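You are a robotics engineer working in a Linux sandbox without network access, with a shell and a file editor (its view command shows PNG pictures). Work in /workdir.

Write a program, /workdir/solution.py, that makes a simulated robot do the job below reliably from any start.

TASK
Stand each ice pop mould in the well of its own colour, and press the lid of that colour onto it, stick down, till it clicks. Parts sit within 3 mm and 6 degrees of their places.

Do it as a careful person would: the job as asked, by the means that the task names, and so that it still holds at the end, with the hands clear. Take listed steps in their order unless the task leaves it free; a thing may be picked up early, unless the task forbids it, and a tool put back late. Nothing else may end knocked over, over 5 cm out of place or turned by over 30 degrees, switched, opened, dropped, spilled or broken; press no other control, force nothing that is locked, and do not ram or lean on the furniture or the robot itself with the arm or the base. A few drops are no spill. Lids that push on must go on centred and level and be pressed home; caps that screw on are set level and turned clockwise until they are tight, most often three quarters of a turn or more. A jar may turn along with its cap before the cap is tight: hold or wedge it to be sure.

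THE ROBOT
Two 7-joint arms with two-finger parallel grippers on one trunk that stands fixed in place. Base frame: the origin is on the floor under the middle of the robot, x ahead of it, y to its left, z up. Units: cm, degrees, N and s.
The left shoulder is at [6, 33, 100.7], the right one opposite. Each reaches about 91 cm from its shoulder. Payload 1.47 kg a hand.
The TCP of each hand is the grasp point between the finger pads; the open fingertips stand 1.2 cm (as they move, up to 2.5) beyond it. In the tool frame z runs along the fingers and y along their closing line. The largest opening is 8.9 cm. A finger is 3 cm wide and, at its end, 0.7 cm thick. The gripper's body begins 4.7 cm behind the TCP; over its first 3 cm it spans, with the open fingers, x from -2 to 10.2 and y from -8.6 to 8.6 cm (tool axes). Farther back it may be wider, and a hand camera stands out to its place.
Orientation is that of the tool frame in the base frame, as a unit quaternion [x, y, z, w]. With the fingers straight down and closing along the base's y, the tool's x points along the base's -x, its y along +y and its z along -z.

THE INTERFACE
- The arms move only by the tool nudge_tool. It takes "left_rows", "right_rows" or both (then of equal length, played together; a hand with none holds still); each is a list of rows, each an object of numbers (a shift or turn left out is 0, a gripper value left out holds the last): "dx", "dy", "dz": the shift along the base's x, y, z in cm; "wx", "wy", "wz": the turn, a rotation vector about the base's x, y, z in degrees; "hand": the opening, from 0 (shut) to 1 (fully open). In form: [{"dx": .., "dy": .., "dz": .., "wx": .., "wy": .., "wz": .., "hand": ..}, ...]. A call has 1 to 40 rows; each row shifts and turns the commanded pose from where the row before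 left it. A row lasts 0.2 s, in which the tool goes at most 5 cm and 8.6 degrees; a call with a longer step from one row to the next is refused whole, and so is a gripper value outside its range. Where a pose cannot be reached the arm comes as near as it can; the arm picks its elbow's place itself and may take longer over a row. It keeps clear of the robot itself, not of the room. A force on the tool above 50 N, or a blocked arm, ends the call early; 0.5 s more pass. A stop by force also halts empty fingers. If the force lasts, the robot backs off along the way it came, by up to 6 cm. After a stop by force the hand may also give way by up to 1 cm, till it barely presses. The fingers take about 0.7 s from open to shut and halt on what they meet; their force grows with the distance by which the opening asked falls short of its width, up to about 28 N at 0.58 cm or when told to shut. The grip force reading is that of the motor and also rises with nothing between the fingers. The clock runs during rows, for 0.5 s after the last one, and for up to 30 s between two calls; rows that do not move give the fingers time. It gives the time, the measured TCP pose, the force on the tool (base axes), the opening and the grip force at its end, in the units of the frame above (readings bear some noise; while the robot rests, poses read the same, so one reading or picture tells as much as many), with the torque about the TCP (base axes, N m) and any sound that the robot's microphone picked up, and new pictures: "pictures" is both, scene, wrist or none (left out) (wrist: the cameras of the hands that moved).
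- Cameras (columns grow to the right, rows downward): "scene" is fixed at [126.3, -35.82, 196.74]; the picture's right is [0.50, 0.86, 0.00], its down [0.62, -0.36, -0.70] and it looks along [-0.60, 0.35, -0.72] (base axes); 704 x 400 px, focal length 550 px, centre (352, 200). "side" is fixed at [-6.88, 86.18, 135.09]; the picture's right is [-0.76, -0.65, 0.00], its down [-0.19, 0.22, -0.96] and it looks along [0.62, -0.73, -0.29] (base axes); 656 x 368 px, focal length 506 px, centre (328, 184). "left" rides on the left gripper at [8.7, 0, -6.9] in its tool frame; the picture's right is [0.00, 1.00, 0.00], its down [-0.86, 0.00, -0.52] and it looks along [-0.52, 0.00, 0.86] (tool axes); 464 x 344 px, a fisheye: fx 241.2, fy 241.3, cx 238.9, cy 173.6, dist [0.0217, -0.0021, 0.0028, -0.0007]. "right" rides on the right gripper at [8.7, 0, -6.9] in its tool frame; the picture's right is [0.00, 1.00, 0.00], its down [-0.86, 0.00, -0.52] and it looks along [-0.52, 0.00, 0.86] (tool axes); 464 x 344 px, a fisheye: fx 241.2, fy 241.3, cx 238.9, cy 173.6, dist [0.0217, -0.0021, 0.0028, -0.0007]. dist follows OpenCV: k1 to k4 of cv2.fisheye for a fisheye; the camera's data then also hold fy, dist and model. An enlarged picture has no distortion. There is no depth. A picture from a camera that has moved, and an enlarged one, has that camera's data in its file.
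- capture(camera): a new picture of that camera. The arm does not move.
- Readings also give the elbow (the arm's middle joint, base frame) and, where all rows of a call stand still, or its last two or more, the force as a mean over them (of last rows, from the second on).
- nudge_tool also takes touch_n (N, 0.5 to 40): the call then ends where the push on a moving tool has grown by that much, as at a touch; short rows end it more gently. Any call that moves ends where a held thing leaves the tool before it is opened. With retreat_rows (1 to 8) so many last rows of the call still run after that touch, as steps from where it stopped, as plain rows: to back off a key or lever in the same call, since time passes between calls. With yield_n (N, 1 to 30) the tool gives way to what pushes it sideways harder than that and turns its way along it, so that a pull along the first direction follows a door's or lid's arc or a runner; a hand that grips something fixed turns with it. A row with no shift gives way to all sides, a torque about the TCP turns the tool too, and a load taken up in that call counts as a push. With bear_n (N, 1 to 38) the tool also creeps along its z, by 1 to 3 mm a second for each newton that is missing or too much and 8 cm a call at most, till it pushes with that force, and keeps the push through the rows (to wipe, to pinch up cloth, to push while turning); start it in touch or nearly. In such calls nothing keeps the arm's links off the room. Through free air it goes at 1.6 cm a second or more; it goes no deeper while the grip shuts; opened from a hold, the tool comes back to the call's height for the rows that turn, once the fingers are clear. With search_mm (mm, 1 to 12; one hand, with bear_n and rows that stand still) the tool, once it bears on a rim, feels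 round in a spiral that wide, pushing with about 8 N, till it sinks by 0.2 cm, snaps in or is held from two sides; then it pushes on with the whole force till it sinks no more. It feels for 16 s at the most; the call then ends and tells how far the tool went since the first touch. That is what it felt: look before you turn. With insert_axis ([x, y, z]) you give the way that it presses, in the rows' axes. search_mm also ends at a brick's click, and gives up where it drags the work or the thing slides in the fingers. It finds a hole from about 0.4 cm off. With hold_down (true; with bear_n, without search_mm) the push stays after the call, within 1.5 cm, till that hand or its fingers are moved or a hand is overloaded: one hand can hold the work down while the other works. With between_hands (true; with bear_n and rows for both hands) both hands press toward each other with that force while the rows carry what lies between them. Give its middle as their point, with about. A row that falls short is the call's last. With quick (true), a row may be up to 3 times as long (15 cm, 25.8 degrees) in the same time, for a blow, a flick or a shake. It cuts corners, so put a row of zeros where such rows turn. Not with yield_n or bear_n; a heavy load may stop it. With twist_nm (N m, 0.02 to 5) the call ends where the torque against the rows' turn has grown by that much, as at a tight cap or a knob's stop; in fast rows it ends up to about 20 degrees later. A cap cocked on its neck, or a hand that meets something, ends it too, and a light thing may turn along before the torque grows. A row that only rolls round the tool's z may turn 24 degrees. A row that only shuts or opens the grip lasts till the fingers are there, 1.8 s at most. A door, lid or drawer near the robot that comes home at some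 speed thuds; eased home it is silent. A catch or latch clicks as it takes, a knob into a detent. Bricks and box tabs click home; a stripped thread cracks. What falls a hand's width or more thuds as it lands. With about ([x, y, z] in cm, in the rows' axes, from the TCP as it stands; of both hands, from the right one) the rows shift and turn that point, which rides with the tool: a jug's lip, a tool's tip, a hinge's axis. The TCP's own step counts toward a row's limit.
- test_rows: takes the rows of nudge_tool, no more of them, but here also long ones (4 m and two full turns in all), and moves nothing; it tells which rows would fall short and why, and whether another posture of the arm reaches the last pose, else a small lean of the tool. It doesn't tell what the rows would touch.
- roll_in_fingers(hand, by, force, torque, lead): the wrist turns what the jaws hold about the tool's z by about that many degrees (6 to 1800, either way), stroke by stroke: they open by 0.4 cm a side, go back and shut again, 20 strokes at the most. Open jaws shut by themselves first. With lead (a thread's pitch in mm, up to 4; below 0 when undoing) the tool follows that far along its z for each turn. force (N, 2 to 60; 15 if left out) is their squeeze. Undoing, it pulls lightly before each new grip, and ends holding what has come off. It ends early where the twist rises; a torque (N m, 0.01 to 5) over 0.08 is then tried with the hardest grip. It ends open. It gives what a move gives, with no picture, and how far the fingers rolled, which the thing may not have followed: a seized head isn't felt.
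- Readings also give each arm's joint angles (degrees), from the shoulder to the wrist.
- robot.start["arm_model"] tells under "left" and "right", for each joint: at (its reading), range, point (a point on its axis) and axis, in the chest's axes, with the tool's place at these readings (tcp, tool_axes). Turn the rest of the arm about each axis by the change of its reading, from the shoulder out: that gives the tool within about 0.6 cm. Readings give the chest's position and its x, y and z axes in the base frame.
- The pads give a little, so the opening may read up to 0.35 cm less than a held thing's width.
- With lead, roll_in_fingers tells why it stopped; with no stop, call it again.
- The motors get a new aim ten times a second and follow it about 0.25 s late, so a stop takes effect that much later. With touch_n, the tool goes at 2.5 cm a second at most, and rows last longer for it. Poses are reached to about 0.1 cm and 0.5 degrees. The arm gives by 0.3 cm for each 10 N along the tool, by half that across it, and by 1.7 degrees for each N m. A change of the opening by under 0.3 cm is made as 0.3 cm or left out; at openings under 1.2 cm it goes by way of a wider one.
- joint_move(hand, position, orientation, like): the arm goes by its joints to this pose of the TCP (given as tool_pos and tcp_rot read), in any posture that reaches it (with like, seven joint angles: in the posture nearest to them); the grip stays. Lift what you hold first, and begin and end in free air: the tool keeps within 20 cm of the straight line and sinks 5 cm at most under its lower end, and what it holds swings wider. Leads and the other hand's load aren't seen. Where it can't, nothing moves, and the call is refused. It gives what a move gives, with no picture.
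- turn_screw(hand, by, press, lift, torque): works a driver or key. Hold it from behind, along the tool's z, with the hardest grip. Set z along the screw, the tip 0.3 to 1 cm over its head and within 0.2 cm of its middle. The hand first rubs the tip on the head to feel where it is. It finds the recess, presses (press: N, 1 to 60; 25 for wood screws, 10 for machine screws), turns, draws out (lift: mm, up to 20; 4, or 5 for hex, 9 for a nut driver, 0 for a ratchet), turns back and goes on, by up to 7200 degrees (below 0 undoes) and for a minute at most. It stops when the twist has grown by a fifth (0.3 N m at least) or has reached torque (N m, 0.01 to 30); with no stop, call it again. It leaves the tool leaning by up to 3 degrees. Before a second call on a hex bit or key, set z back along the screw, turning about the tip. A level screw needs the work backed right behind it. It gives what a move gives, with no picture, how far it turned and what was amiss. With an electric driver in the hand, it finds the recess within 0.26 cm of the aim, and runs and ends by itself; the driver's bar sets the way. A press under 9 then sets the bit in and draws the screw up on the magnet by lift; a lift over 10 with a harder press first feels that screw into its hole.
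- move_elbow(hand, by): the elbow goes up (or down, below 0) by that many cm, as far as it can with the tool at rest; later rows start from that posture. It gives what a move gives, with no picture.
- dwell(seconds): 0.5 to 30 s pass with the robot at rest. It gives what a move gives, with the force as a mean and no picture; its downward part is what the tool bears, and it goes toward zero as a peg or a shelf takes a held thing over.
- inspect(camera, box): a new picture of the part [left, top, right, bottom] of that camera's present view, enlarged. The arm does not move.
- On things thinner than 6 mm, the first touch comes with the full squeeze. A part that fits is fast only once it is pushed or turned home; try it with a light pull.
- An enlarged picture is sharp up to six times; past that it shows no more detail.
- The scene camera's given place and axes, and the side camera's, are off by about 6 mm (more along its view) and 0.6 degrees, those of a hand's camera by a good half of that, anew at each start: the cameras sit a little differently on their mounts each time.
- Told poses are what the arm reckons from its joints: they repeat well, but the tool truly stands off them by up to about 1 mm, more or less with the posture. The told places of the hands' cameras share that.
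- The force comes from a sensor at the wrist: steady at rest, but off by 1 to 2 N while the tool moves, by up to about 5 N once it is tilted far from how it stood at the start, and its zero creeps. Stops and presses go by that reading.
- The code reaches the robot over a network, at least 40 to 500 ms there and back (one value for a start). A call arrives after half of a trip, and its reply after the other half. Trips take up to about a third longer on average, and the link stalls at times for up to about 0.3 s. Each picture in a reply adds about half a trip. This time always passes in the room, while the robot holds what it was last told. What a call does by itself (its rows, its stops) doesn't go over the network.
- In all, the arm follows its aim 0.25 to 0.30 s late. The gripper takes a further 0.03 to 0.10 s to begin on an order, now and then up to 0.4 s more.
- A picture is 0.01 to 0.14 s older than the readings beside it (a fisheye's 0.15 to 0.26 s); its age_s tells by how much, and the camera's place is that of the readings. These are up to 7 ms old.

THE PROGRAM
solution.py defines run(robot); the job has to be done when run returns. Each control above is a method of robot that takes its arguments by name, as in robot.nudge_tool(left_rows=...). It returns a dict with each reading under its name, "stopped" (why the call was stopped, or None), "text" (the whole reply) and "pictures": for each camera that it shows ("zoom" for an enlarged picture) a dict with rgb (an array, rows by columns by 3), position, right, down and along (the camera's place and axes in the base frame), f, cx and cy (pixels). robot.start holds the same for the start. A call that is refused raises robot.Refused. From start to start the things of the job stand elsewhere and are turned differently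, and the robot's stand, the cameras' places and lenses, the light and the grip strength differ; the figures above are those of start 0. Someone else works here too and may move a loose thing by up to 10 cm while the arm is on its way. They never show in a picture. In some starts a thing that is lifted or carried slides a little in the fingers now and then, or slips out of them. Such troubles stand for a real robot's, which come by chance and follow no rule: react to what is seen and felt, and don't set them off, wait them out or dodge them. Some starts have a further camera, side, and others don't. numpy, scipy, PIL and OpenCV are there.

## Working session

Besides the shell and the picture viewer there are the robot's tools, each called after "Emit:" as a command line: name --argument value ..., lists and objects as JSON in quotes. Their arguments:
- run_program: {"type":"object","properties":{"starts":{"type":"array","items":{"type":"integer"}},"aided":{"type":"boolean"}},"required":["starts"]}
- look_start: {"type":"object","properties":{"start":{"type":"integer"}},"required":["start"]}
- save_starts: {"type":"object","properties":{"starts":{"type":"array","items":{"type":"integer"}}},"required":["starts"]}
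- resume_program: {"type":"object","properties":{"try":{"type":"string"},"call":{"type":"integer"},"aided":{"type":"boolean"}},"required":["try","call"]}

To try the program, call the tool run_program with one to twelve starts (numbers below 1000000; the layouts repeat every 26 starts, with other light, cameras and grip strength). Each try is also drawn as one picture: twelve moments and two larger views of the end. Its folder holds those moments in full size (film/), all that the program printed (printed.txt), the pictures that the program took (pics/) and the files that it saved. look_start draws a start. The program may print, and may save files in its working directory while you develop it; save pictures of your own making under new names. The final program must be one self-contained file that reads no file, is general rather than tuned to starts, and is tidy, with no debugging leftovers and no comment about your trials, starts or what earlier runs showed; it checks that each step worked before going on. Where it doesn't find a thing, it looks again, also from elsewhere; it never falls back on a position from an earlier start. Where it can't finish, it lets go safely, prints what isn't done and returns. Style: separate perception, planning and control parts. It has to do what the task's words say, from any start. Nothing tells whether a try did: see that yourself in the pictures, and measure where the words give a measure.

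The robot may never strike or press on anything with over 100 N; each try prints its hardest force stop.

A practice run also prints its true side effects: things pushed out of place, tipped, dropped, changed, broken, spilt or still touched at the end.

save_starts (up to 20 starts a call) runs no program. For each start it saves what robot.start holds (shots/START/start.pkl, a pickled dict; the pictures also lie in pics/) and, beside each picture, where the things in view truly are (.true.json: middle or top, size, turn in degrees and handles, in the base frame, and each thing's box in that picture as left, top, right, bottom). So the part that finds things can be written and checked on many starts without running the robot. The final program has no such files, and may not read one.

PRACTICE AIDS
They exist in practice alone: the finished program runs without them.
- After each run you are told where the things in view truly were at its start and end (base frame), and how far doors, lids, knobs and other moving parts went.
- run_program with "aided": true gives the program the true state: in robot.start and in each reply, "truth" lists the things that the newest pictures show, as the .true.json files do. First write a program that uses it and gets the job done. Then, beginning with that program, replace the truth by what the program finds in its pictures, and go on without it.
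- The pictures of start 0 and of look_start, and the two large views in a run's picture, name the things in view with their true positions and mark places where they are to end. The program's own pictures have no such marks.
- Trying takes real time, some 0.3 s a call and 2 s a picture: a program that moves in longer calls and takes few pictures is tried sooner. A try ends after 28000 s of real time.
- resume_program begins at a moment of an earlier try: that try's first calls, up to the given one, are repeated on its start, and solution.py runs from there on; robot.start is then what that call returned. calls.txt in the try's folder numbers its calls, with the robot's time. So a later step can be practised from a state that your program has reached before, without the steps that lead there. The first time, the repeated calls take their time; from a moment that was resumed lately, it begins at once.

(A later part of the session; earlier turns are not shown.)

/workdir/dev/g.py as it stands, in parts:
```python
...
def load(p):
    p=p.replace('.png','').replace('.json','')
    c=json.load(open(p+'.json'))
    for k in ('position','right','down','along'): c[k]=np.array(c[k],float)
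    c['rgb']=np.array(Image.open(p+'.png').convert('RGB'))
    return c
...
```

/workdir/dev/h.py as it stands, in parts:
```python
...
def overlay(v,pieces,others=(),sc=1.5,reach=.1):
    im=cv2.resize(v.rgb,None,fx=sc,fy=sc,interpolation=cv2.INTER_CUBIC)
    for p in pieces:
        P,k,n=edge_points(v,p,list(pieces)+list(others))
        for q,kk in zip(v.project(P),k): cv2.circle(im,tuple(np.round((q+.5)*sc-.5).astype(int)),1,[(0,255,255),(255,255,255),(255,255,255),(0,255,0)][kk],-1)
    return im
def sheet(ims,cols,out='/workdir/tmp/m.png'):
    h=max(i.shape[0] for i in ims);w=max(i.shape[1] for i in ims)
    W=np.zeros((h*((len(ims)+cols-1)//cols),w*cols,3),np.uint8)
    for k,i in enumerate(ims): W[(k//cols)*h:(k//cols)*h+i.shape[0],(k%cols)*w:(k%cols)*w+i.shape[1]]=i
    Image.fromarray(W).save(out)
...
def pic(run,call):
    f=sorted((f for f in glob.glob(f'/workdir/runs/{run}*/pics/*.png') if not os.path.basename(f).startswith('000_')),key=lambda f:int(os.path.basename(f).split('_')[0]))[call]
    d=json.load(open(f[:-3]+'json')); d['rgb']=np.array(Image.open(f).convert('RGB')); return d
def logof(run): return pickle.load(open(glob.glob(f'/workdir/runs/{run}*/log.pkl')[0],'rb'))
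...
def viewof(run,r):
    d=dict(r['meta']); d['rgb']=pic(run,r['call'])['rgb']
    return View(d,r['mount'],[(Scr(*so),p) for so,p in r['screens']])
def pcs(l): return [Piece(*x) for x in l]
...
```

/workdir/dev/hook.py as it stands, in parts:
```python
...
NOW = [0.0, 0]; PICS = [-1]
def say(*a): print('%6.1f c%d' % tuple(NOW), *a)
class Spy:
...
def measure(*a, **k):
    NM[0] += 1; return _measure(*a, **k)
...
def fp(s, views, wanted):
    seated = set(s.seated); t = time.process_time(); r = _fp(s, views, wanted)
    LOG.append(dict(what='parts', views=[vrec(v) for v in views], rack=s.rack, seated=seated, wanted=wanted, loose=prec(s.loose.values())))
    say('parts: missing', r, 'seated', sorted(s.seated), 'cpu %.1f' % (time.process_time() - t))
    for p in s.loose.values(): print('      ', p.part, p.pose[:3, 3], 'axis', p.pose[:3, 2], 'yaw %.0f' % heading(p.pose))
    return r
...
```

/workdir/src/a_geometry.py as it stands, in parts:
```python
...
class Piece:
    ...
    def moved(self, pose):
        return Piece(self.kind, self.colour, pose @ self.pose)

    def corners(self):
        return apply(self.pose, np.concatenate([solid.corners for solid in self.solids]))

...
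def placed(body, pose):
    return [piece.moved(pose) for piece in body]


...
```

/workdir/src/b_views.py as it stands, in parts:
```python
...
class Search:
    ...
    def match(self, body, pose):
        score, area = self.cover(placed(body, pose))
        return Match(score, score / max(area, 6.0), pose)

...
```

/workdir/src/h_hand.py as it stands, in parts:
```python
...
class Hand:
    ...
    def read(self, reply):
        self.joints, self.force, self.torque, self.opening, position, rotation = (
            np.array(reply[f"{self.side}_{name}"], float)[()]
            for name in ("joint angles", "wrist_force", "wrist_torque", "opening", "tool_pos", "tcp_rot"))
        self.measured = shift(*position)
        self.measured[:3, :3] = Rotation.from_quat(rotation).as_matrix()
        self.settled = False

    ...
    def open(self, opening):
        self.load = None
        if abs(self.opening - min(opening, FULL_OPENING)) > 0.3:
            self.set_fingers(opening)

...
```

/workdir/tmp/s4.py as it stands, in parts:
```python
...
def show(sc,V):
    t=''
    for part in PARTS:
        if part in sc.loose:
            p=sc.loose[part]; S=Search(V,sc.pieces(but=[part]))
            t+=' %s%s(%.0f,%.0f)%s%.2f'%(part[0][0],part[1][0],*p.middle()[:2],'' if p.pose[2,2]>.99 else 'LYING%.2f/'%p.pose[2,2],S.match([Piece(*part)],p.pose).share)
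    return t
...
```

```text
 435.0 c256     measure_loose ('lid', 'red') p83 [-0.08 -0.05 -0.01  0.14  0.24  2.59] 0.66 n7 cpu 0.6
 441.5 c258    feel left 0.00 off [-0.    0.02 -0.06  0.16 -0.04  0.06]
 442.7 c259    grip 0.45 of 0.44 [0.1 0.4 0.1]
 444.7 c260 PLAN ('lid', 'red') Handover  1.00 2.18 [0. 0. 1.] [ 51.19  -8.63 112.02] [-0.  1.  0.] [ -0.   2.   0. 123.  90.  90.  10.] cpu 2.0
 444.7 c260    via 1
 452.7 c264     measure_load ('lid', 'red') p84 [-0.05 -0.    0.24 -0.18  0.32 -0.01] 0.59 n7 cpu 0.7
 458.1 c266    feel left 0.00 off [ 0.02 -0.01 -0.04  0.06 -0.1   0.04]
 459.1 c267    grip 1.99 of 2.18 [-0.3 -0.3 -0.3]
 463.8 c270 PLAN ('lid', 'red') Visit  0.61 [ 49.07  -3.39 102.47] [ 0.99 -0.13 -0.  ] [-0.  0. -1.] [ 44.49   0.48 114.16] [40.  8.  0. 79.  0. 94. 33.] cpu 2.0
 468.5 c273     measure_load ('lid', 'red') p86 [-0.06  0.01  0.07  0.04  0.85 -0.21] 0.61 n7 cpu 0.6
 468.5 c274     measure_seated ('mould', 'red') p87 [-0.03  0.02 -0.03  0.34 -0.22 -0.2 ] 0.88 n1 cpu 0.1
 472.1 c276     measure_load ('lid', 'red') p88 [ 0.02  0.   -0.02  0.01 -0.64  0.28] 0.59 n7 cpu 0.6
 476.6 c277    feel left 0.00 off [-0.05  0.06 -0.01  0.23 -0.01  0.09]
 478.2 c278      probe left [-0.02  0.01 -0.09] c [ 0.69 -0.17] F [ 0.3 -0.1  4.1] open 2.13
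 479.2 c279      press [  49.11   -3.42  102.56 -179.22   12.39    1.26] F [-0.3  0.6 13. ] open 2.13
 480.1 c280   ! nudge_tool ['heard: snap'] None
 480.1 c280      press [  49.13   -3.42  102.45 -179.44   12.59    1.08] F [-0.6  0.3 22.8] open 2.17
 481.9 c281      press [  49.12   -3.42  102.49 -179.45   12.41    0.9 ] F [-0.4  0.2  2.3] open 2.17
 484.9 c284     measure_seated ('lid', 'red') p89 [-0.04  0.04  0.01  0.06 -0.33 -0.29] 0.61 n5 cpu 0.4
All done.
 487.8 c285 cpu 87.608000752

start 15: the program ran to its end; ended at 579 s after 286 calls; force stops 0; side effects: none; picture: runs/018_start15/film.png
truly, at the start (base frame, cm): 
truly, at the end (base frame, cm): ice pop stand middle [54.0, -0.5, 92.1], turned -52.0 degrees; ice pop mould middle [48.6, 6.5, 95.2], turned 128.0 degrees; ice pop mould middle [51.4, 3.0, 95.2], turned 128.0 degrees; ice pop mould middle [54.1, -0.5, 95.2], turned 128.0 degrees; ice pop mould middle [56.7, -3.9, 95.2], turned -52.0 degrees; ice pop mould middle [59.5, -7.5, 95.2], turned -52.0 degrees; ice pop lid middle [48.6, 6.5, 98.1], turned -53.0 degrees; ice pop lid middle [51.4, 3.0, 98.1], turned 128.0 degrees; ice pop lid middle [54.1, -0.5, 98.1], turned 129.0 degrees; ice pop lid middle [56.7, -3.9, 98.1], turned -52.0 degrees; ice pop lid middle [59.5, -7.5, 98.1], turned -53.0 degrees; peppercorn cup middle [68.5, -63.0, 91.5], turned -180.0 degrees; mixing bowl middle [76.0, -45.0, 93.0], turned 90.0 degrees
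pen 2.11
 504.7 c246      press [  51.4     2.97  102.54 -170.02  -58.41    0.54] F [ 0.3 -0.1 12.3] open 2.11
 505.9 c247   ! nudge_tool ['heard: snap'] None
 505.9 c247      press [  51.3     2.94  102.41 -170.13  -58.45    0.36] F [-0.2 -0.1 21.8] open 2.11
 507.1 c248      press [  51.32    2.93  102.44 -170.31  -57.91    0.36] F [0.2 0.3 2.2] open 2.11
 511.5 c251     measure_seated ('lid', 'yellow') p81 [ 0.12 -0.1  -0.06 -0.15 -0.13  0.01] 0.64 n5 cpu 0.5
 511.5 c251 PLAN ('lid', 'red') Fetch  1.01 right 0.44 [ 52.43 -21.34  98.66] [ 0.84  0.55 -0.  ] [-0. -0. -1.] [ 52.43 -21.34 113.7 ] [ 14.   2.   0.  87.  -0.  91. -19.] cpu 3.4
 520.7 c255     measure_loose ('lid', 'red') p83 [ 0.04  0.02  0.01 -0.07  0.1  -4.57] 0.62 n7 cpu 0.6
 527.5 c257    feel left 0.00 off [ 0.01 -0.   -0.04 -0.24  0.17 -0.25]
 528.9 c258    grip 0.43 of 0.44 [ 0.4 -0.5 -0.2]
 531.1 c259 PLAN ('lid', 'red') Handover  0.99 2.18 [-0.26  0.    0.97] [ 50.6   -8.63 112.1 ] [-0.  1. -0.] [ -0.   1.   0. 124.  90.  90. -80.] cpu 2.1
 539.3 c262     measure_load ('lid', 'red') p84 [ 0.03 -0.08 -0.1  -0.06  0.19 -0.64] 0.81 n1 cpu 0.1
 544.2 c264    feel left 0.00 off [-0.09  0.02 -0.05  0.17  0.3  -0.04]
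 545.6 c265    grip 2.04 of 2.18 [-0.5  1.7  0.4]
 550.9 c268 PLAN ('lid', 'red') Visit  0.41 [ 48.64   6.45 102.87] [-0.77 -0.59 -0.26] [ 0.2   0.16 -0.97] [ 48.64   6.45 114.55] [  39.    3.    0.   87.  -15.   87. -103.] cpu 2.1
 550.9 c268    via 1
 557.0 c272     measure_load ('lid', 'red') p86 [-0.01  0.05  0.22 -0.2   0.21  0.57] 0.63 n7 cpu 0.4
 557.0 c273     measure_seated ('mould', 'red') p87 [-0.03  0.03 -0.04 -0.06  0.49 -0.38] 0.94 n1 cpu 0.0
 560.8 c275     measure_load ('lid', 'red') p88 [ 0.01  0.01 -0.01  0.18  0.35 -0.03] 0.60 n7 cpu 0.5
 565.5 c276    feel left 0.00 off [-0.04 -0.08 -0.01 -0.08  0.12 -0.03]
 567.3 c277      probe left [-0.04  0.07 -0.25] c [-1.7  -1.54] F [0.1 0.1 2.5] open 2.16
 568.5 c278      press [ 48.6    6.45 102.94 -53.2  157.08   6.69] F [ 0.4  0.  12.5] open 2.16
 569.7 c279      press [ 48.58   6.47 102.88 -52.96 157.06   6.52] F [-0.3  0.5 22.7] open 2.16
 570.9 c280   ! nudge_tool ['heard: snap'] None
 570.9 c280      press [ 48.61   6.52 102.79 -52.98 156.92   6.35] F [ 0.9 -0.2 30.1] open 2.16
 572.3 c281      press [ 48.6    6.53 102.84 -52.94 156.81   6.51] F [ 0.  -0.3  1.2] open 2.16
 575.3 c284     measure_seated ('lid', 'red') p89 [-0.01  0.1  -0.09 -0.2  -0.15 -0.36] 0.73 n1 cpu 0.1
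All done.
 579.3 c285 cpu 85.894363437
```

```bash
cd /workdir
python - <<'E'
s=open('/workdir/dev/hook.py').read()
s=s.replace("def say(*a): print('%6.1f c%d' % tuple(NOW), *a)","""OUT = open('log.txt', 'w'); _print = print
def say(*a): _print('%6.1f c%d' % tuple(NOW), *a, file=OUT, flush=True)
def print(*a, **k):
    say(*a); _print('%d' % NOW[0], *a, **k)""").replace("print('      ', p.part","say('      ', p.part")
open('/workdir/dev/hook.py','w').write(s)
E
for d in runs/018*; do echo "== $d"; grep -h -B1 -E "Setback" $d/printed.txt | grep -v '^--' | paste - - | awk -F'\t' '{print substr($1,1,7), $2}' | cut -c1-110; grep -c REFUSED $d/printed.txt; done
```

```text
== runs/018_start0
 236.1  Setback: the red mould slipped out of the left hand.
 695.6  Setback: the red lid didn't click.
1
== runs/018_start1
 184.6  Setback: the green mould slipped out of the left hand.
 353.9  Setback: the green mould isn't seen where it was.
1
== runs/018_start10
 186.5  Setback: the green mould met something 2.9 cm too high.
 229.9  Setback: the green mould met something 3.0 cm too high.
 276.8  Setback: the green mould met something 3.0 cm too high.
 338.3  Setback: the green mould met something 2.7 cm too high.
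 579.2  Setback: the blue lid slipped out of the right hand.
0
== runs/018_start11
 537.2  Setback: the red lid isn't seen in its place.
4
== runs/018_start12
 375.8  Setback: the green lid slipped out of the right hand.
2
== runs/018_start13
0
== runs/018_start14
1
== runs/018_start15
1
== runs/018_start2
4
== runs/018_start3
 391.7  Setback: the yellow lid slipped out of the right hand.
 494.9  Setback: the red lid slipped out of the right hand.
0
== runs/018_start4
0
== runs/018_start5
 587.6  Setback: the red lid didn't click.
0
```

```bash
cd /workdir; cat > dev/probes.py <<'E'
exec(open('/workdir/dev/h.py').read())
for d in sorted(glob.glob('/workdir/runs/%s*/log.pkl'%sys.argv[1])):
    R=[x for x in pickle.load(open(d,'rb')) if x['what']=='probe']
    t=''
    for k,g in itertools.groupby(R,key=lambda x:x['work'].tobytes()):
        g=list(g); t+=' %s%d(%.2f>%.2f)'%(g[0]['part'][1][0],len(g),-g[0]['at'][2],-g[-1]['at'][2])
    print(d.split('/')[-2],t)
E
python dev/probes.py 018
```

```text
018_start0  p1(-0.12>-0.12) b1(-0.20>-0.20) g5(0.36>-0.11) y1(-0.15>-0.15) r1(-0.18>-0.18) r1(-0.08>-0.08)
018_start1  p2(0.41>-0.18) b2(0.38>-0.19) y1(-0.16>-0.16) r1(-0.11>-0.11)
018_start10  p1(-0.23>-0.23) b1(-0.26>-0.26) g2(0.34>-0.13) y2(0.40>-0.14) r2(0.41>-0.14)
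018_start11  p1(-0.12>-0.12) b2(0.35>-0.13) g1(-0.24>-0.24) y1(-0.14>-0.14) r1(-0.17>-0.17)
018_start12  p1(-0.20>-0.20) b2(0.39>-0.15) g1(-0.17>-0.17) y1(-0.19>-0.19) r1(-0.21>-0.21)
018_start13  p3(0.31>-0.16) b2(0.32>-0.17) g1(-0.13>-0.13) y1(-0.16>-0.16) r2(0.36>-0.18)
018_start14  p1(-0.11>-0.11) b1(-0.16>-0.16) g1(-0.15>-0.15) y1(-0.24>-0.24) r1(-0.09>-0.09)
018_start15  p1(-0.22>-0.22) b1(-0.36>-0.36) g1(-0.20>-0.20) y1(-0.20>-0.20) r1(-0.25>-0.25)
018_start2  p2(0.34>-0.17) b2(0.38>-0.17) g2(0.44>-0.13) y2(0.32>-0.17) r2(0.39>-0.15)
018_start3  p1(-0.11>-0.11) b1(-0.21>-0.21) g1(-0.09>-0.09) y1(-0.12>-0.12) r1(0.16>0.16)
018_start4  p1(-0.10>-0.10) b1(-0.14>-0.14) g1(-0.26>-0.26) y1(-0.14>-0.14) r1(-0.15>-0.15)
018_start5  p2(0.33>-0.18) b1(-0.23>-0.23) g6(0.24>-0.31) y1(-0.22>-0.22) r1(-0.37>-0.37) r2(0.32>-0.24)
```

```bash
cd /workdir; awk '$1+0>=160 && $1+0<=365' runs/018_start10/printed.txt | cut -c1-190 | grep -v "parts:" | head -60
```

```text
 161.8 c70     measure_loose ('mould', 'green') p30 [-0.16 -0.   -0.    0.04 -0.02  0.93] 0.84 n1 cpu 0.0
 168.4 c72    feel left 0.00 off [ 0.    0.08 -0.04 -0.13  0.58  0.2 ]
 170.3 c73    grip 4.52 of 4.56 [0.  0.1 0.5]
 172.3 c74 PLAN ('mould', 'green') Visit  0.13 [57.7  -1.79 99.21] [0.84 0.48 0.26] [ 0.23  0.13 -0.97] [ 57.7   -1.79 110.19] [ 39.  28.   0.  60. -14.  87.  69.] cpu 0.0
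 175.1 c77     measure_load ('mould', 'green') p32 [-0.11  0.01  0.03  0.66 -0.57  1.  ] 0.65 n7 cpu 0.3
 175.1 c78     measure_rack ('well', 'pink') p33 [-0.07 -0.08  0.01  0.   -0.    0.34] 0.66 n5 cpu 0.8
 181.4 c80     measure_load ('mould', 'green') p34 [-0.03 -0.    0.02  0.15 -0.5   0.36] 0.63 n7 cpu 0.3
 186.5 c82    feel left 3.37 off [-0.05 -0.08  3.37  0.16  0.1   0.05]
 202.7 c93 PLAN ('mould', 'green') Visit  0.24 [57.9  -1.75 99.28] [0.83 0.49 0.27] [ 0.24  0.13 -0.96] [ 52.91   1.59 110.25] [ 40.  12.   0.  82. -15.  80.  72.] cpu 0.0
 216.4 c96     measure_load ('mould', 'green') p41 [ 0.1  -0.01 -0.08 -0.5   0.84 -0.9 ] 0.71 n1 cpu 0.0
 216.4 c97     measure_rack ('well', 'pink') p42 [ 0.01 -0.03  0.01  0.   -0.   -0.08] 0.58 n5 cpu 1.0
 222.1 c99     measure_load ('mould', 'green') p43 [-0.11  0.   -0.41  0.59 -0.49  0.93] 0.56 n7 cpu 0.4
 224.7 c101     measure_load ('mould', 'green') p44 [-0.04  0.    0.03  0.2  -0.36  0.32] 0.56 n7 cpu 0.3
 229.9 c103    feel left 3.51 off [ 0.02 -0.09  3.51 -0.48 -0.27 -0.13]
 246.5 c114 PLAN ('mould', 'green') Visit  0.53 [58.04 -1.68 98.82] [0.83 0.49 0.26] [ 0.24  0.12 -0.96] [ 48.89   4.42 109.8 ] [ 40.   2.   0.  96. -15.  77.  73.] cpu 0.0
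 262.1 c117     measure_load ('mould', 'green') p51 [ 0.15  0.01 -0.11 -0.74  1.28 -0.79] 0.71 n1 cpu 0.1
 262.1 c118     measure_rack ('well', 'pink') p52 [-0.03 -0.    0.02  0.    0.   -0.11] 0.50 n6 cpu 1.1
 268.2 c120     measure_load ('mould', 'green') p53 [-0.17 -0.01  0.11  0.8  -1.5   0.96] 0.55 n7 cpu 0.3
 271.6 c122     measure_load ('mould', 'green') p54 [ 0.01  0.   -0.01  0.02 -0.    0.04] 0.51 n7 cpu 0.3
 276.8 c124    feel left 3.52 off [ 0.01 -0.04  3.52  0.09  0.24  0.16]
 305.1 c143 PLAN ('mould', 'green') Visit  2.38 [58.07 -1.69 98.85] [0.83 0.49 0.27] [ 0.24  0.12 -0.96] [ 58.07  -1.69 109.83] [ 39.  27.   0.  62. -14.  85.  70.] cpu 0.0
 327.5 c146     measure_load ('mould', 'green') p65 [ 0.05  0.01 -0.04 -0.3   0.38 -0.49] 0.53 n7 cpu 0.4
 327.5 c147     measure_rack ('well', 'pink') p66 [-0.03  0.03 -0.    0.   -0.    0.39] 0.69 n5 cpu 1.0
 333.2 c149     measure_load ('mould', 'green') p67 [-0.05 -0.01  0.03  0.27 -0.63  0.46] 0.57 n7 cpu 0.4
 338.3 c151    feel left 3.24 off [ 0.06  0.02  3.24 -0.03  0.08 -0.06]
```

```bash
cd /workdir; grep -n -E "green|Setback|NoneType" runs/018_start1/printed.txt | grep -v "parts:" | grep -v "'lid', 'green'" | cut -c1-220 | head -40
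```

```text
8:       ('mould', 'green') [54.06 14.83 89.99] axis [0. 0. 1.] yaw 150
34: 164.9 c68 PLAN ('mould', 'green') Fetch  0.89 left 4.56 [54.06 14.83 98.22] [0.49 0.84 0.26] [ 0.13  0.22 -0.97] [ 54.06  14.83 110.31] [ 28.   6.   0.  89. -15.  85.  89.] cpu 1.7
35: 173.1 c72     measure_loose ('mould', 'green') p30 [ 0.03 -0.08  0.02  0.01 -0.01  5.14] 0.78 n1 cpu 0.0
39:Setback: the green mould slipped out of the left hand.
43:       ('mould', 'green') [68.11  9.07 92.08] axis [-0.87  0.5   0.03] yaw -30
71: 298.1 c127 PLAN ('mould', 'green') Fetch  4.36 right 2.7 [61.84 12.69 93.97] [ 0.52 -0.3   0.8 ] [ 0.69 -0.4  -0.6 ] [ 61.84  12.69 105.93] [ 54.  48.   0.  47. -53.  82.  91.] cpu 0.7
72: 303.2 c130     measure_loose ('mould', 'green') p53 [ 0.06 -0.07  0.01 -8.12 -6.67 -6.45] 0.61 n12 cpu 0.4
73: 303.2 c130 PLAN ('mould', 'green') Fetch  5.51 left 2.7 [61.91 13.12 93.61] [ 0.51 -0.32  0.8 ] [ 0.62 -0.5  -0.6 ] [ 61.91  13.12 106.26] [ 19.  -3.   0. 124.  64.  17. -71.] cpu 0.4
74: 312.0 c134     measure_loose ('mould', 'green') p55 [-0.01 -0.08 -0.09 -0.35 -1.23 -0.12] 0.61 n11 cpu 0.4
77: 323.8 c138 PLAN ('mould', 'green') Visit  1.62 [ 44.86 -12.33  98.38] [-0.66 -0.25 -0.71] [ 0.66  0.25 -0.71] [ 44.86 -12.33 109.35] [ 65.  17.   0.  86. -46.  78. -84.] cpu 0.0
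79: 332.0 c144     measure_load ('mould', 'green') p57 [-1.16  0.08  0.77 -0.   24.08 -1.4 ] 0.72 n8 cpu 0.2
81: 332.0 c145 PLAN [('mould', 'green')] NoneType  None cpu 0.2
84: 350.3 c152 PLAN ('mould', 'green') Fetch  0.91 left 2.76 [46.75 10.06 96.36] [ 0.02 -0.59  0.81] [ 0.01 -0.81 -0.59] [ 46.75  10.06 106.87] [   8.  -12.    0.  127.   59.   69. -106.] cpu 1.2
85: 353.9 c155     measure_loose ('mould', 'green') p60 [-0.09  3.15  0.58 20.54 -3.64  2.96] 0.34 n13 cpu 0.6
86:Setback: the green mould isn't seen where it was.
90:       ('mould', 'green') [46.82 13.62 92.03] axis [-0.   -1.    0.03] yaw 90
94: 376.0 c166 PLAN [('mould', 'green')] NoneType  None cpu 8.5
115: 463.0 c198 PLAN [('mould', 'green')] NoneType  None cpu 9.0
138: 552.8 c234 PLAN [('mould', 'green')] NoneType  None cpu 10.7
160: 632.8 c267 PLAN [('mould', 'green')] NoneType  None cpu 11.8
182: 721.0 c301 PLAN [('mould', 'green')] NoneType  None cpu 11.3
184:       ('mould', 'green') [46.82 13.62 92.03] axis [-0.   -1.    0.03] yaw 90
186: 785.2 c326 PLAN [('mould', 'green')] NoneType  None cpu 11.6
187:Not done: green mould, green lid
```

```bash
cd /workdir; sed -n 36,40p runs/018_start1/printed.txt | cut -c1-200; sed -n 71,86p runs/018_start1/printed.txt | cut -c1-200 | grep -v PLAN; awk '$1+0>=339 && $1+0<=480' runs/018_start10/printed.txt | cut -c1-190 | grep -E "green|feel|grip" | grep -v "parts:" | head -20
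cat > dev/show.py <<'E'
exec(open('/workdir/dev/h.py').read())
# show.py run pic... : fitted overlays of logged measures (or plain pictures)
run=sys.argv[1]; R={r['views'][0]['call']:r for r in logof(run) if r['what']=='measure'}
ims=[]
for k in map(int,sys.argv[2:]):
    if k in R:
        r=R[k]; v=viewof(run,r['views'][0]); ims.append(overlay(v,placed(pcs(r['body']),r['result'][0]),pcs(r['others']),sc=450/v.size[0]))
    else: ims.append(pic(run,k)['rgb'])
sheet(ims,min(4,len(ims)))
E
python dev/show.py 018_start10 31 32 33 34 41 43 53 67
```

```text
 180.3 c74    feel left 0.00 off [-0.05 -0.01 -0.    0.    0.14  0.23]
 182.4 c75    grip 4.56 of 4.56 [ 0.5 -0.4  0. ]
 184.6 c76   ! nudge_tool [] stopped in row 5 (left hand): the held thing left the tool; the commanded pose is now the measured one
Setback: the green mould slipped out of the left hand.
 203.9 c87 parts: missing [] seated [('mould', 'blue'), ('mould', 'pink')] cpu 10.7
 303.2 c130     measure_loose ('mould', 'green') p53 [ 0.06 -0.07  0.01 -8.12 -6.67 -6.45] 0.61 n12 cpu 0.4
 312.0 c134     measure_loose ('mould', 'green') p55 [-0.01 -0.08 -0.09 -0.35 -1.23 -0.12] 0.61 n11 cpu 0.4
 320.0 c136    feel left 0.00 off [-0.02  0.08  0.02 -0.   -0.16  0.13]
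 321.6 c137    grip 2.48 of 2.70 [-2.   2.6  2.4]
 323.8 c138    via 3
 332.0 c144     measure_load ('mould', 'green') p57 [-1.16  0.08  0.77 -0.   24.08 -1.4 ] 0.72 n8 cpu 0.2
 332.0 c145     measure_rack ('well', 'pink') p58 [ 0.06 -0.05 -0.01 -0.   -0.   -0.46] 0.42 n6 cpu 1.3
 332.0 c145    via 1
 346.6 c150    feel left 2.01 off [ 0.04 -0.01  2.01  0.24 -0.08 -0.16]
 353.9 c155     measure_loose ('mould', 'green') p60 [-0.09  3.15  0.58 20.54 -3.64  2.96] 0.34 n13 cpu 0.6
Setback: the green mould isn't seen where it was.
 398.2 c173    feel left 0.00 off [ 0.06  0.03 -0.02  0.19 -0.48  0.23]
 401.9 c175 PLAN ('mould', 'green') Fetch  0.96 left 2.76 [47.2   2.23 97.7 ] [0.96 0.   0.27] [ 0.27  0.   -0.96] [ 47.2    2.23 110.24] [ 41.  -3.   0. 101. -11.  70.  44.] cpu 2.5
 407.7 c178     measure_loose ('mould', 'green') p78 [ 0.02  0.44  0.3   0.02  0.13 -1.52] 0.77 n1 cpu 0.0
 414.5 c180    feel left 0.00 off [ 0.03 -0.06 -0.02  0.07  0.18  0.06]
 416.1 c181    grip 2.71 of 2.76 [-0.1 -0.1  0.9]
 418.3 c182 PLAN ('mould', 'green') Visit  0.70 [57.84 -1.86 99.25] [ 0.48 -0.84  0.26] [ 0.13 -0.22 -0.97] [ 57.84  -1.86 110.22] [ 31.  20.   0.  73.   7.  74. -30.] cpu 0.1
 420.9 c185     measure_load ('mould', 'green') p80 [ 0.18 -0.   -0.7   0.02  1.25 -0.07] 0.82 n1 cpu 0.0
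 426.1 c188     measure_load ('mould', 'green') p82 [ 0.02  0.   -0.01 -0.01  0.17  0.05] 0.80 n1 cpu 0.0
 430.4 c189    feel left 0.54 off [ 0.    0.    0.54 -0.04 -0.18  0.18]
 433.8 c192     measure_seated ('mould', 'green') p83 [-0.09 -0.03  0.03  0.02  0.37  0.14] 0.97 n1 cpu 0.1
 445.8 c197    feel left 0.00 off [ 0.04 -0.02 -0.06  0.14 -0.08  0.07]
 447.2 c198    grip 2.71 of 2.76 [0.  0.1 1. ]
 462.0 c206    feel left 0.55 off [ 0.03 -0.03  0.55  0.01 -0.07  0.25]
 476.1 c214    feel left 0.00 off [ 0.08  0.06  0.05 -0.24 -0.12  0.16]
 477.7 c215    grip 2.71 of 2.76 [-0.3 -0.1  1.1]
```

View /workdir/tmp/m.png

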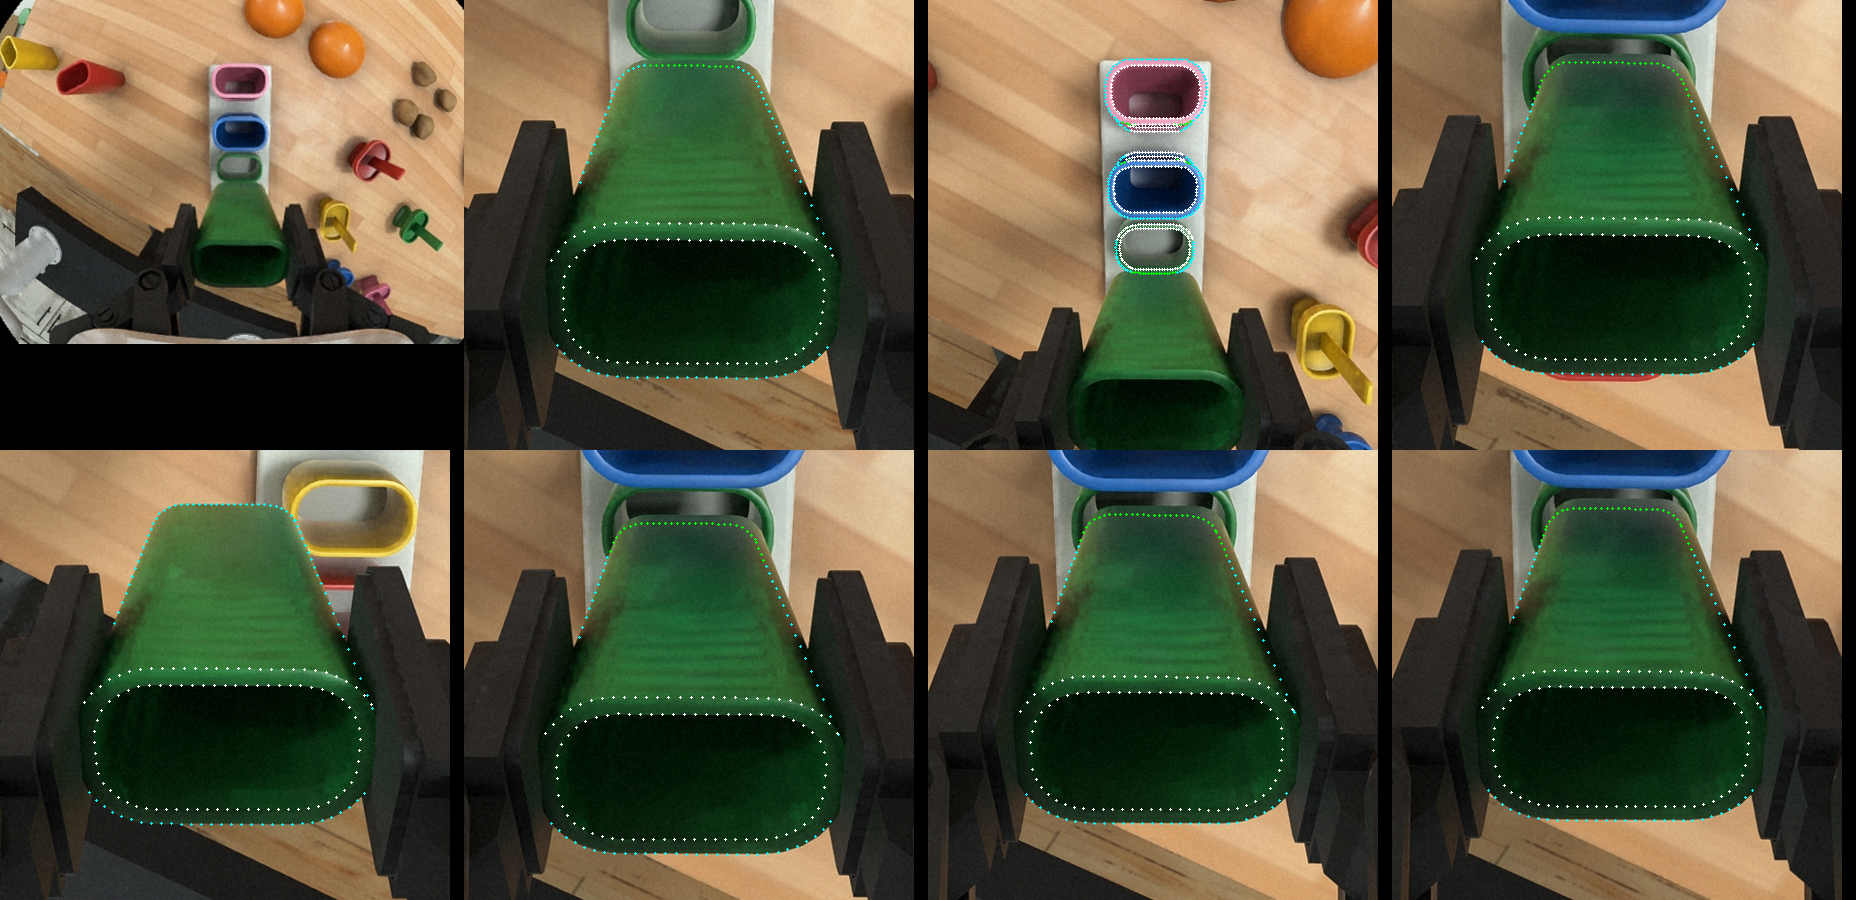

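```bash
cd /workdir; cat > tmp/s8.py <<'E'
import re,glob,sys
for d in sorted(glob.glob('/workdir/runs/018*/printed.txt')):
    L=open(d).read().split('\n')
    for i,l in enumerate(L):
        m=re.match(r'Setback: the (\w+) (\w+) slipped',l)
        if m:
            key="('%s', '%s')"%(m[2],m[1])
            a=[x for x in L[:i] if x.strip().startswith(key)][-1]; b=[x for x in L[i:] if x.strip().startswith(key)][0]
            print(d.split('/')[-2],L[i-1][32:50],a.strip(),'->',b.strip()[len(key):])
E
python tmp/s8.py
cat > tmp/s9.py <<'E'
exec(open('/workdir/dev/h.py').read())
for run in sys.argv[1:]:
    R=[r for r in logof(run) if r['what']=='measure']; t=''
    for a,r in zip(R,R[1:]):
        if r['by']=='measure_load' and a['by'] in('measure_rack','measure_seated') and r['views'][0]['call']==a['views'][0]['call']+1:
            v=viewof(run,r['views'][0]); body=pcs(r['body']); O=pcs(r['others'])
            old=measure([v],body,r['pose'],[.01,.01,.01,.05,.05,.05],O,(0.12,))[1]
            mv=np.linalg.norm(body[0].moved(r['pose']).corners()-body[0].moved(r['result'][0]).corners(),axis=1).max()
            if mv>.22: t+=' %s%s p%d mv%.2f %.2f>%.2f |'%(body[0].kind[0],body[0].colour[0],r['views'][0]['call'],mv,old,r['result'][1])
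    print(run[4:],t)
E
(python tmp/s9.py 018_start{0,1,2,3,4,5} > tmp/a.txt &  python tmp/s9.py 018_start{10,11,12,13,14,15} > tmp/b.txt; wait); cat tmp/a.txt tmp/b.txt; python dev/show.py 018_start0 97 99 108 110
```

```text
018_start0 rd: thud'] stopped ('mould', 'red') [52.  23.5 90. ] axis [0. 0. 1.] yaw -7 ->  [51.15 23.1  91.07] axis [-1.   -0.05  0.03] yaw -87
018_start1 pped in row 5 (lef ('mould', 'green') [54.06 14.83 89.99] axis [0. 0. 1.] yaw 150 ->  [68.11  9.07 92.08] axis [-0.87  0.5   0.03] yaw -30
018_start10 opped in row 5 (ri ('lid', 'blue') [ 49.9  -22.78  89.96] axis [0. 0. 1.] yaw 0 ->  [ 50.28 -22.77  89.97] axis [0. 0. 1.] yaw -178
018_start12 opped in row 5 (ri ('lid', 'green') [ 67.38 -33.02  89.97] axis [0. 0. 1.] yaw 3 ->  [ 68.04 -32.99  91.86] axis [0.97 0.06 0.22] yaw -176
018_start3 opped in row 5 (ri ('lid', 'yellow') [66.58 -2.8  90.05] axis [0. 0. 1.] yaw 11 ->  [66.61 -2.67 89.95] axis [0. 0. 1.] yaw 12
018_start3 opped in row 6 (ri ('lid', 'red') [63.96 -9.32 90.05] axis [0. 0. 1.] yaw 18 ->  [64.44 -9.21 89.95] axis [0. 0. 1.] yaw 22
start0  lr p95 mv0.67 0.63>0.62 | lr p99 mv0.40 0.61>0.61 |
start1 
start2 
start3  mr p48 mv0.31 0.60>0.52 | ly p88 mv0.61 0.46>0.75 |
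start4 
start5  mb p27 mv0.24 0.60>0.62 | lr p101 mv0.74 0.66>0.56 |
start10  mg p43 mv0.49 0.21>0.56 | mg p53 mv0.43 0.61>0.55 |
start11  ly p80 mv0.23 0.62>0.64 |
start12  my p41 mv0.30 0.74>0.76 |
start13  mr p50 mv0.36 0.65>0.72 |
start14 
start15 
```

View /workdir/tmp/m.png

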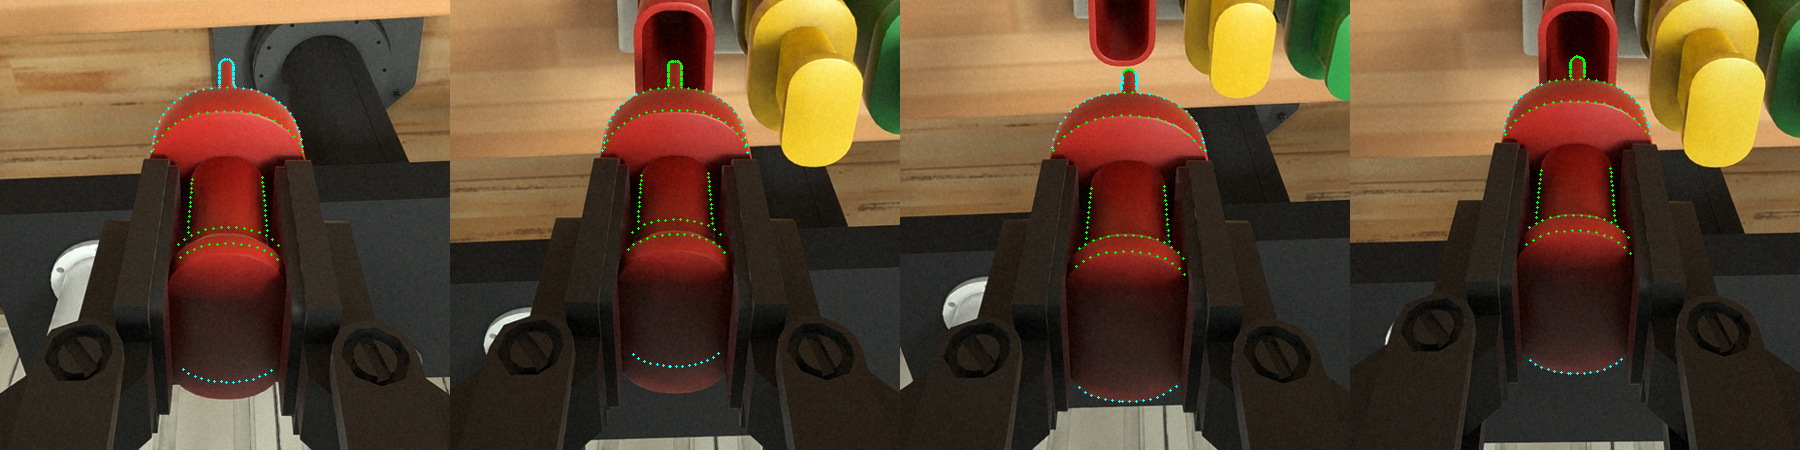

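```bash
cd /workdir; ls; ls src dev bak tmp | head -100; wc -l src/*
```

```text
__pycache__
bak
dev
pics
runs
shots
solution.py
src
start0
tmp
bak:
src01
src02
src03
src04
src05

dev:
build.sh
bundle.py
dry.py
fit0.py
g.py
h.py
hook.py
kin.py
lib0.py
mkexp.py
mont.py
probes.py
show.py

src:
a_geometry.py
b_views.py
c_fit.py
d_scene.py
e_arm.py
f_room.py
g_plan.py
h_hand.py
i_job.py

tmp:
P.pkl
a.py
a.txt
b.py
b.txt
c.py
c2.py
d0.txt
d1.txt
e.py
exp.py
f1.py
f2.py
f3.py
gr.py
k.py
layouts.pkl
m.png
ov0.png
ov1.png
s.py
s1.py
s2.py
s3.py
s4.py
s5.py
s6.py
s7.py
s8.py
s9.py
t.py
  250 src/a_geometry.py
  205 src/b_views.py
  151 src/c_fit.py
  178 src/d_scene.py
   82 src/e_arm.py
   86 src/f_room.py
  325 src/g_plan.py
  162 src/h_hand.py
  346 src/i_job.py
 1785 total
```

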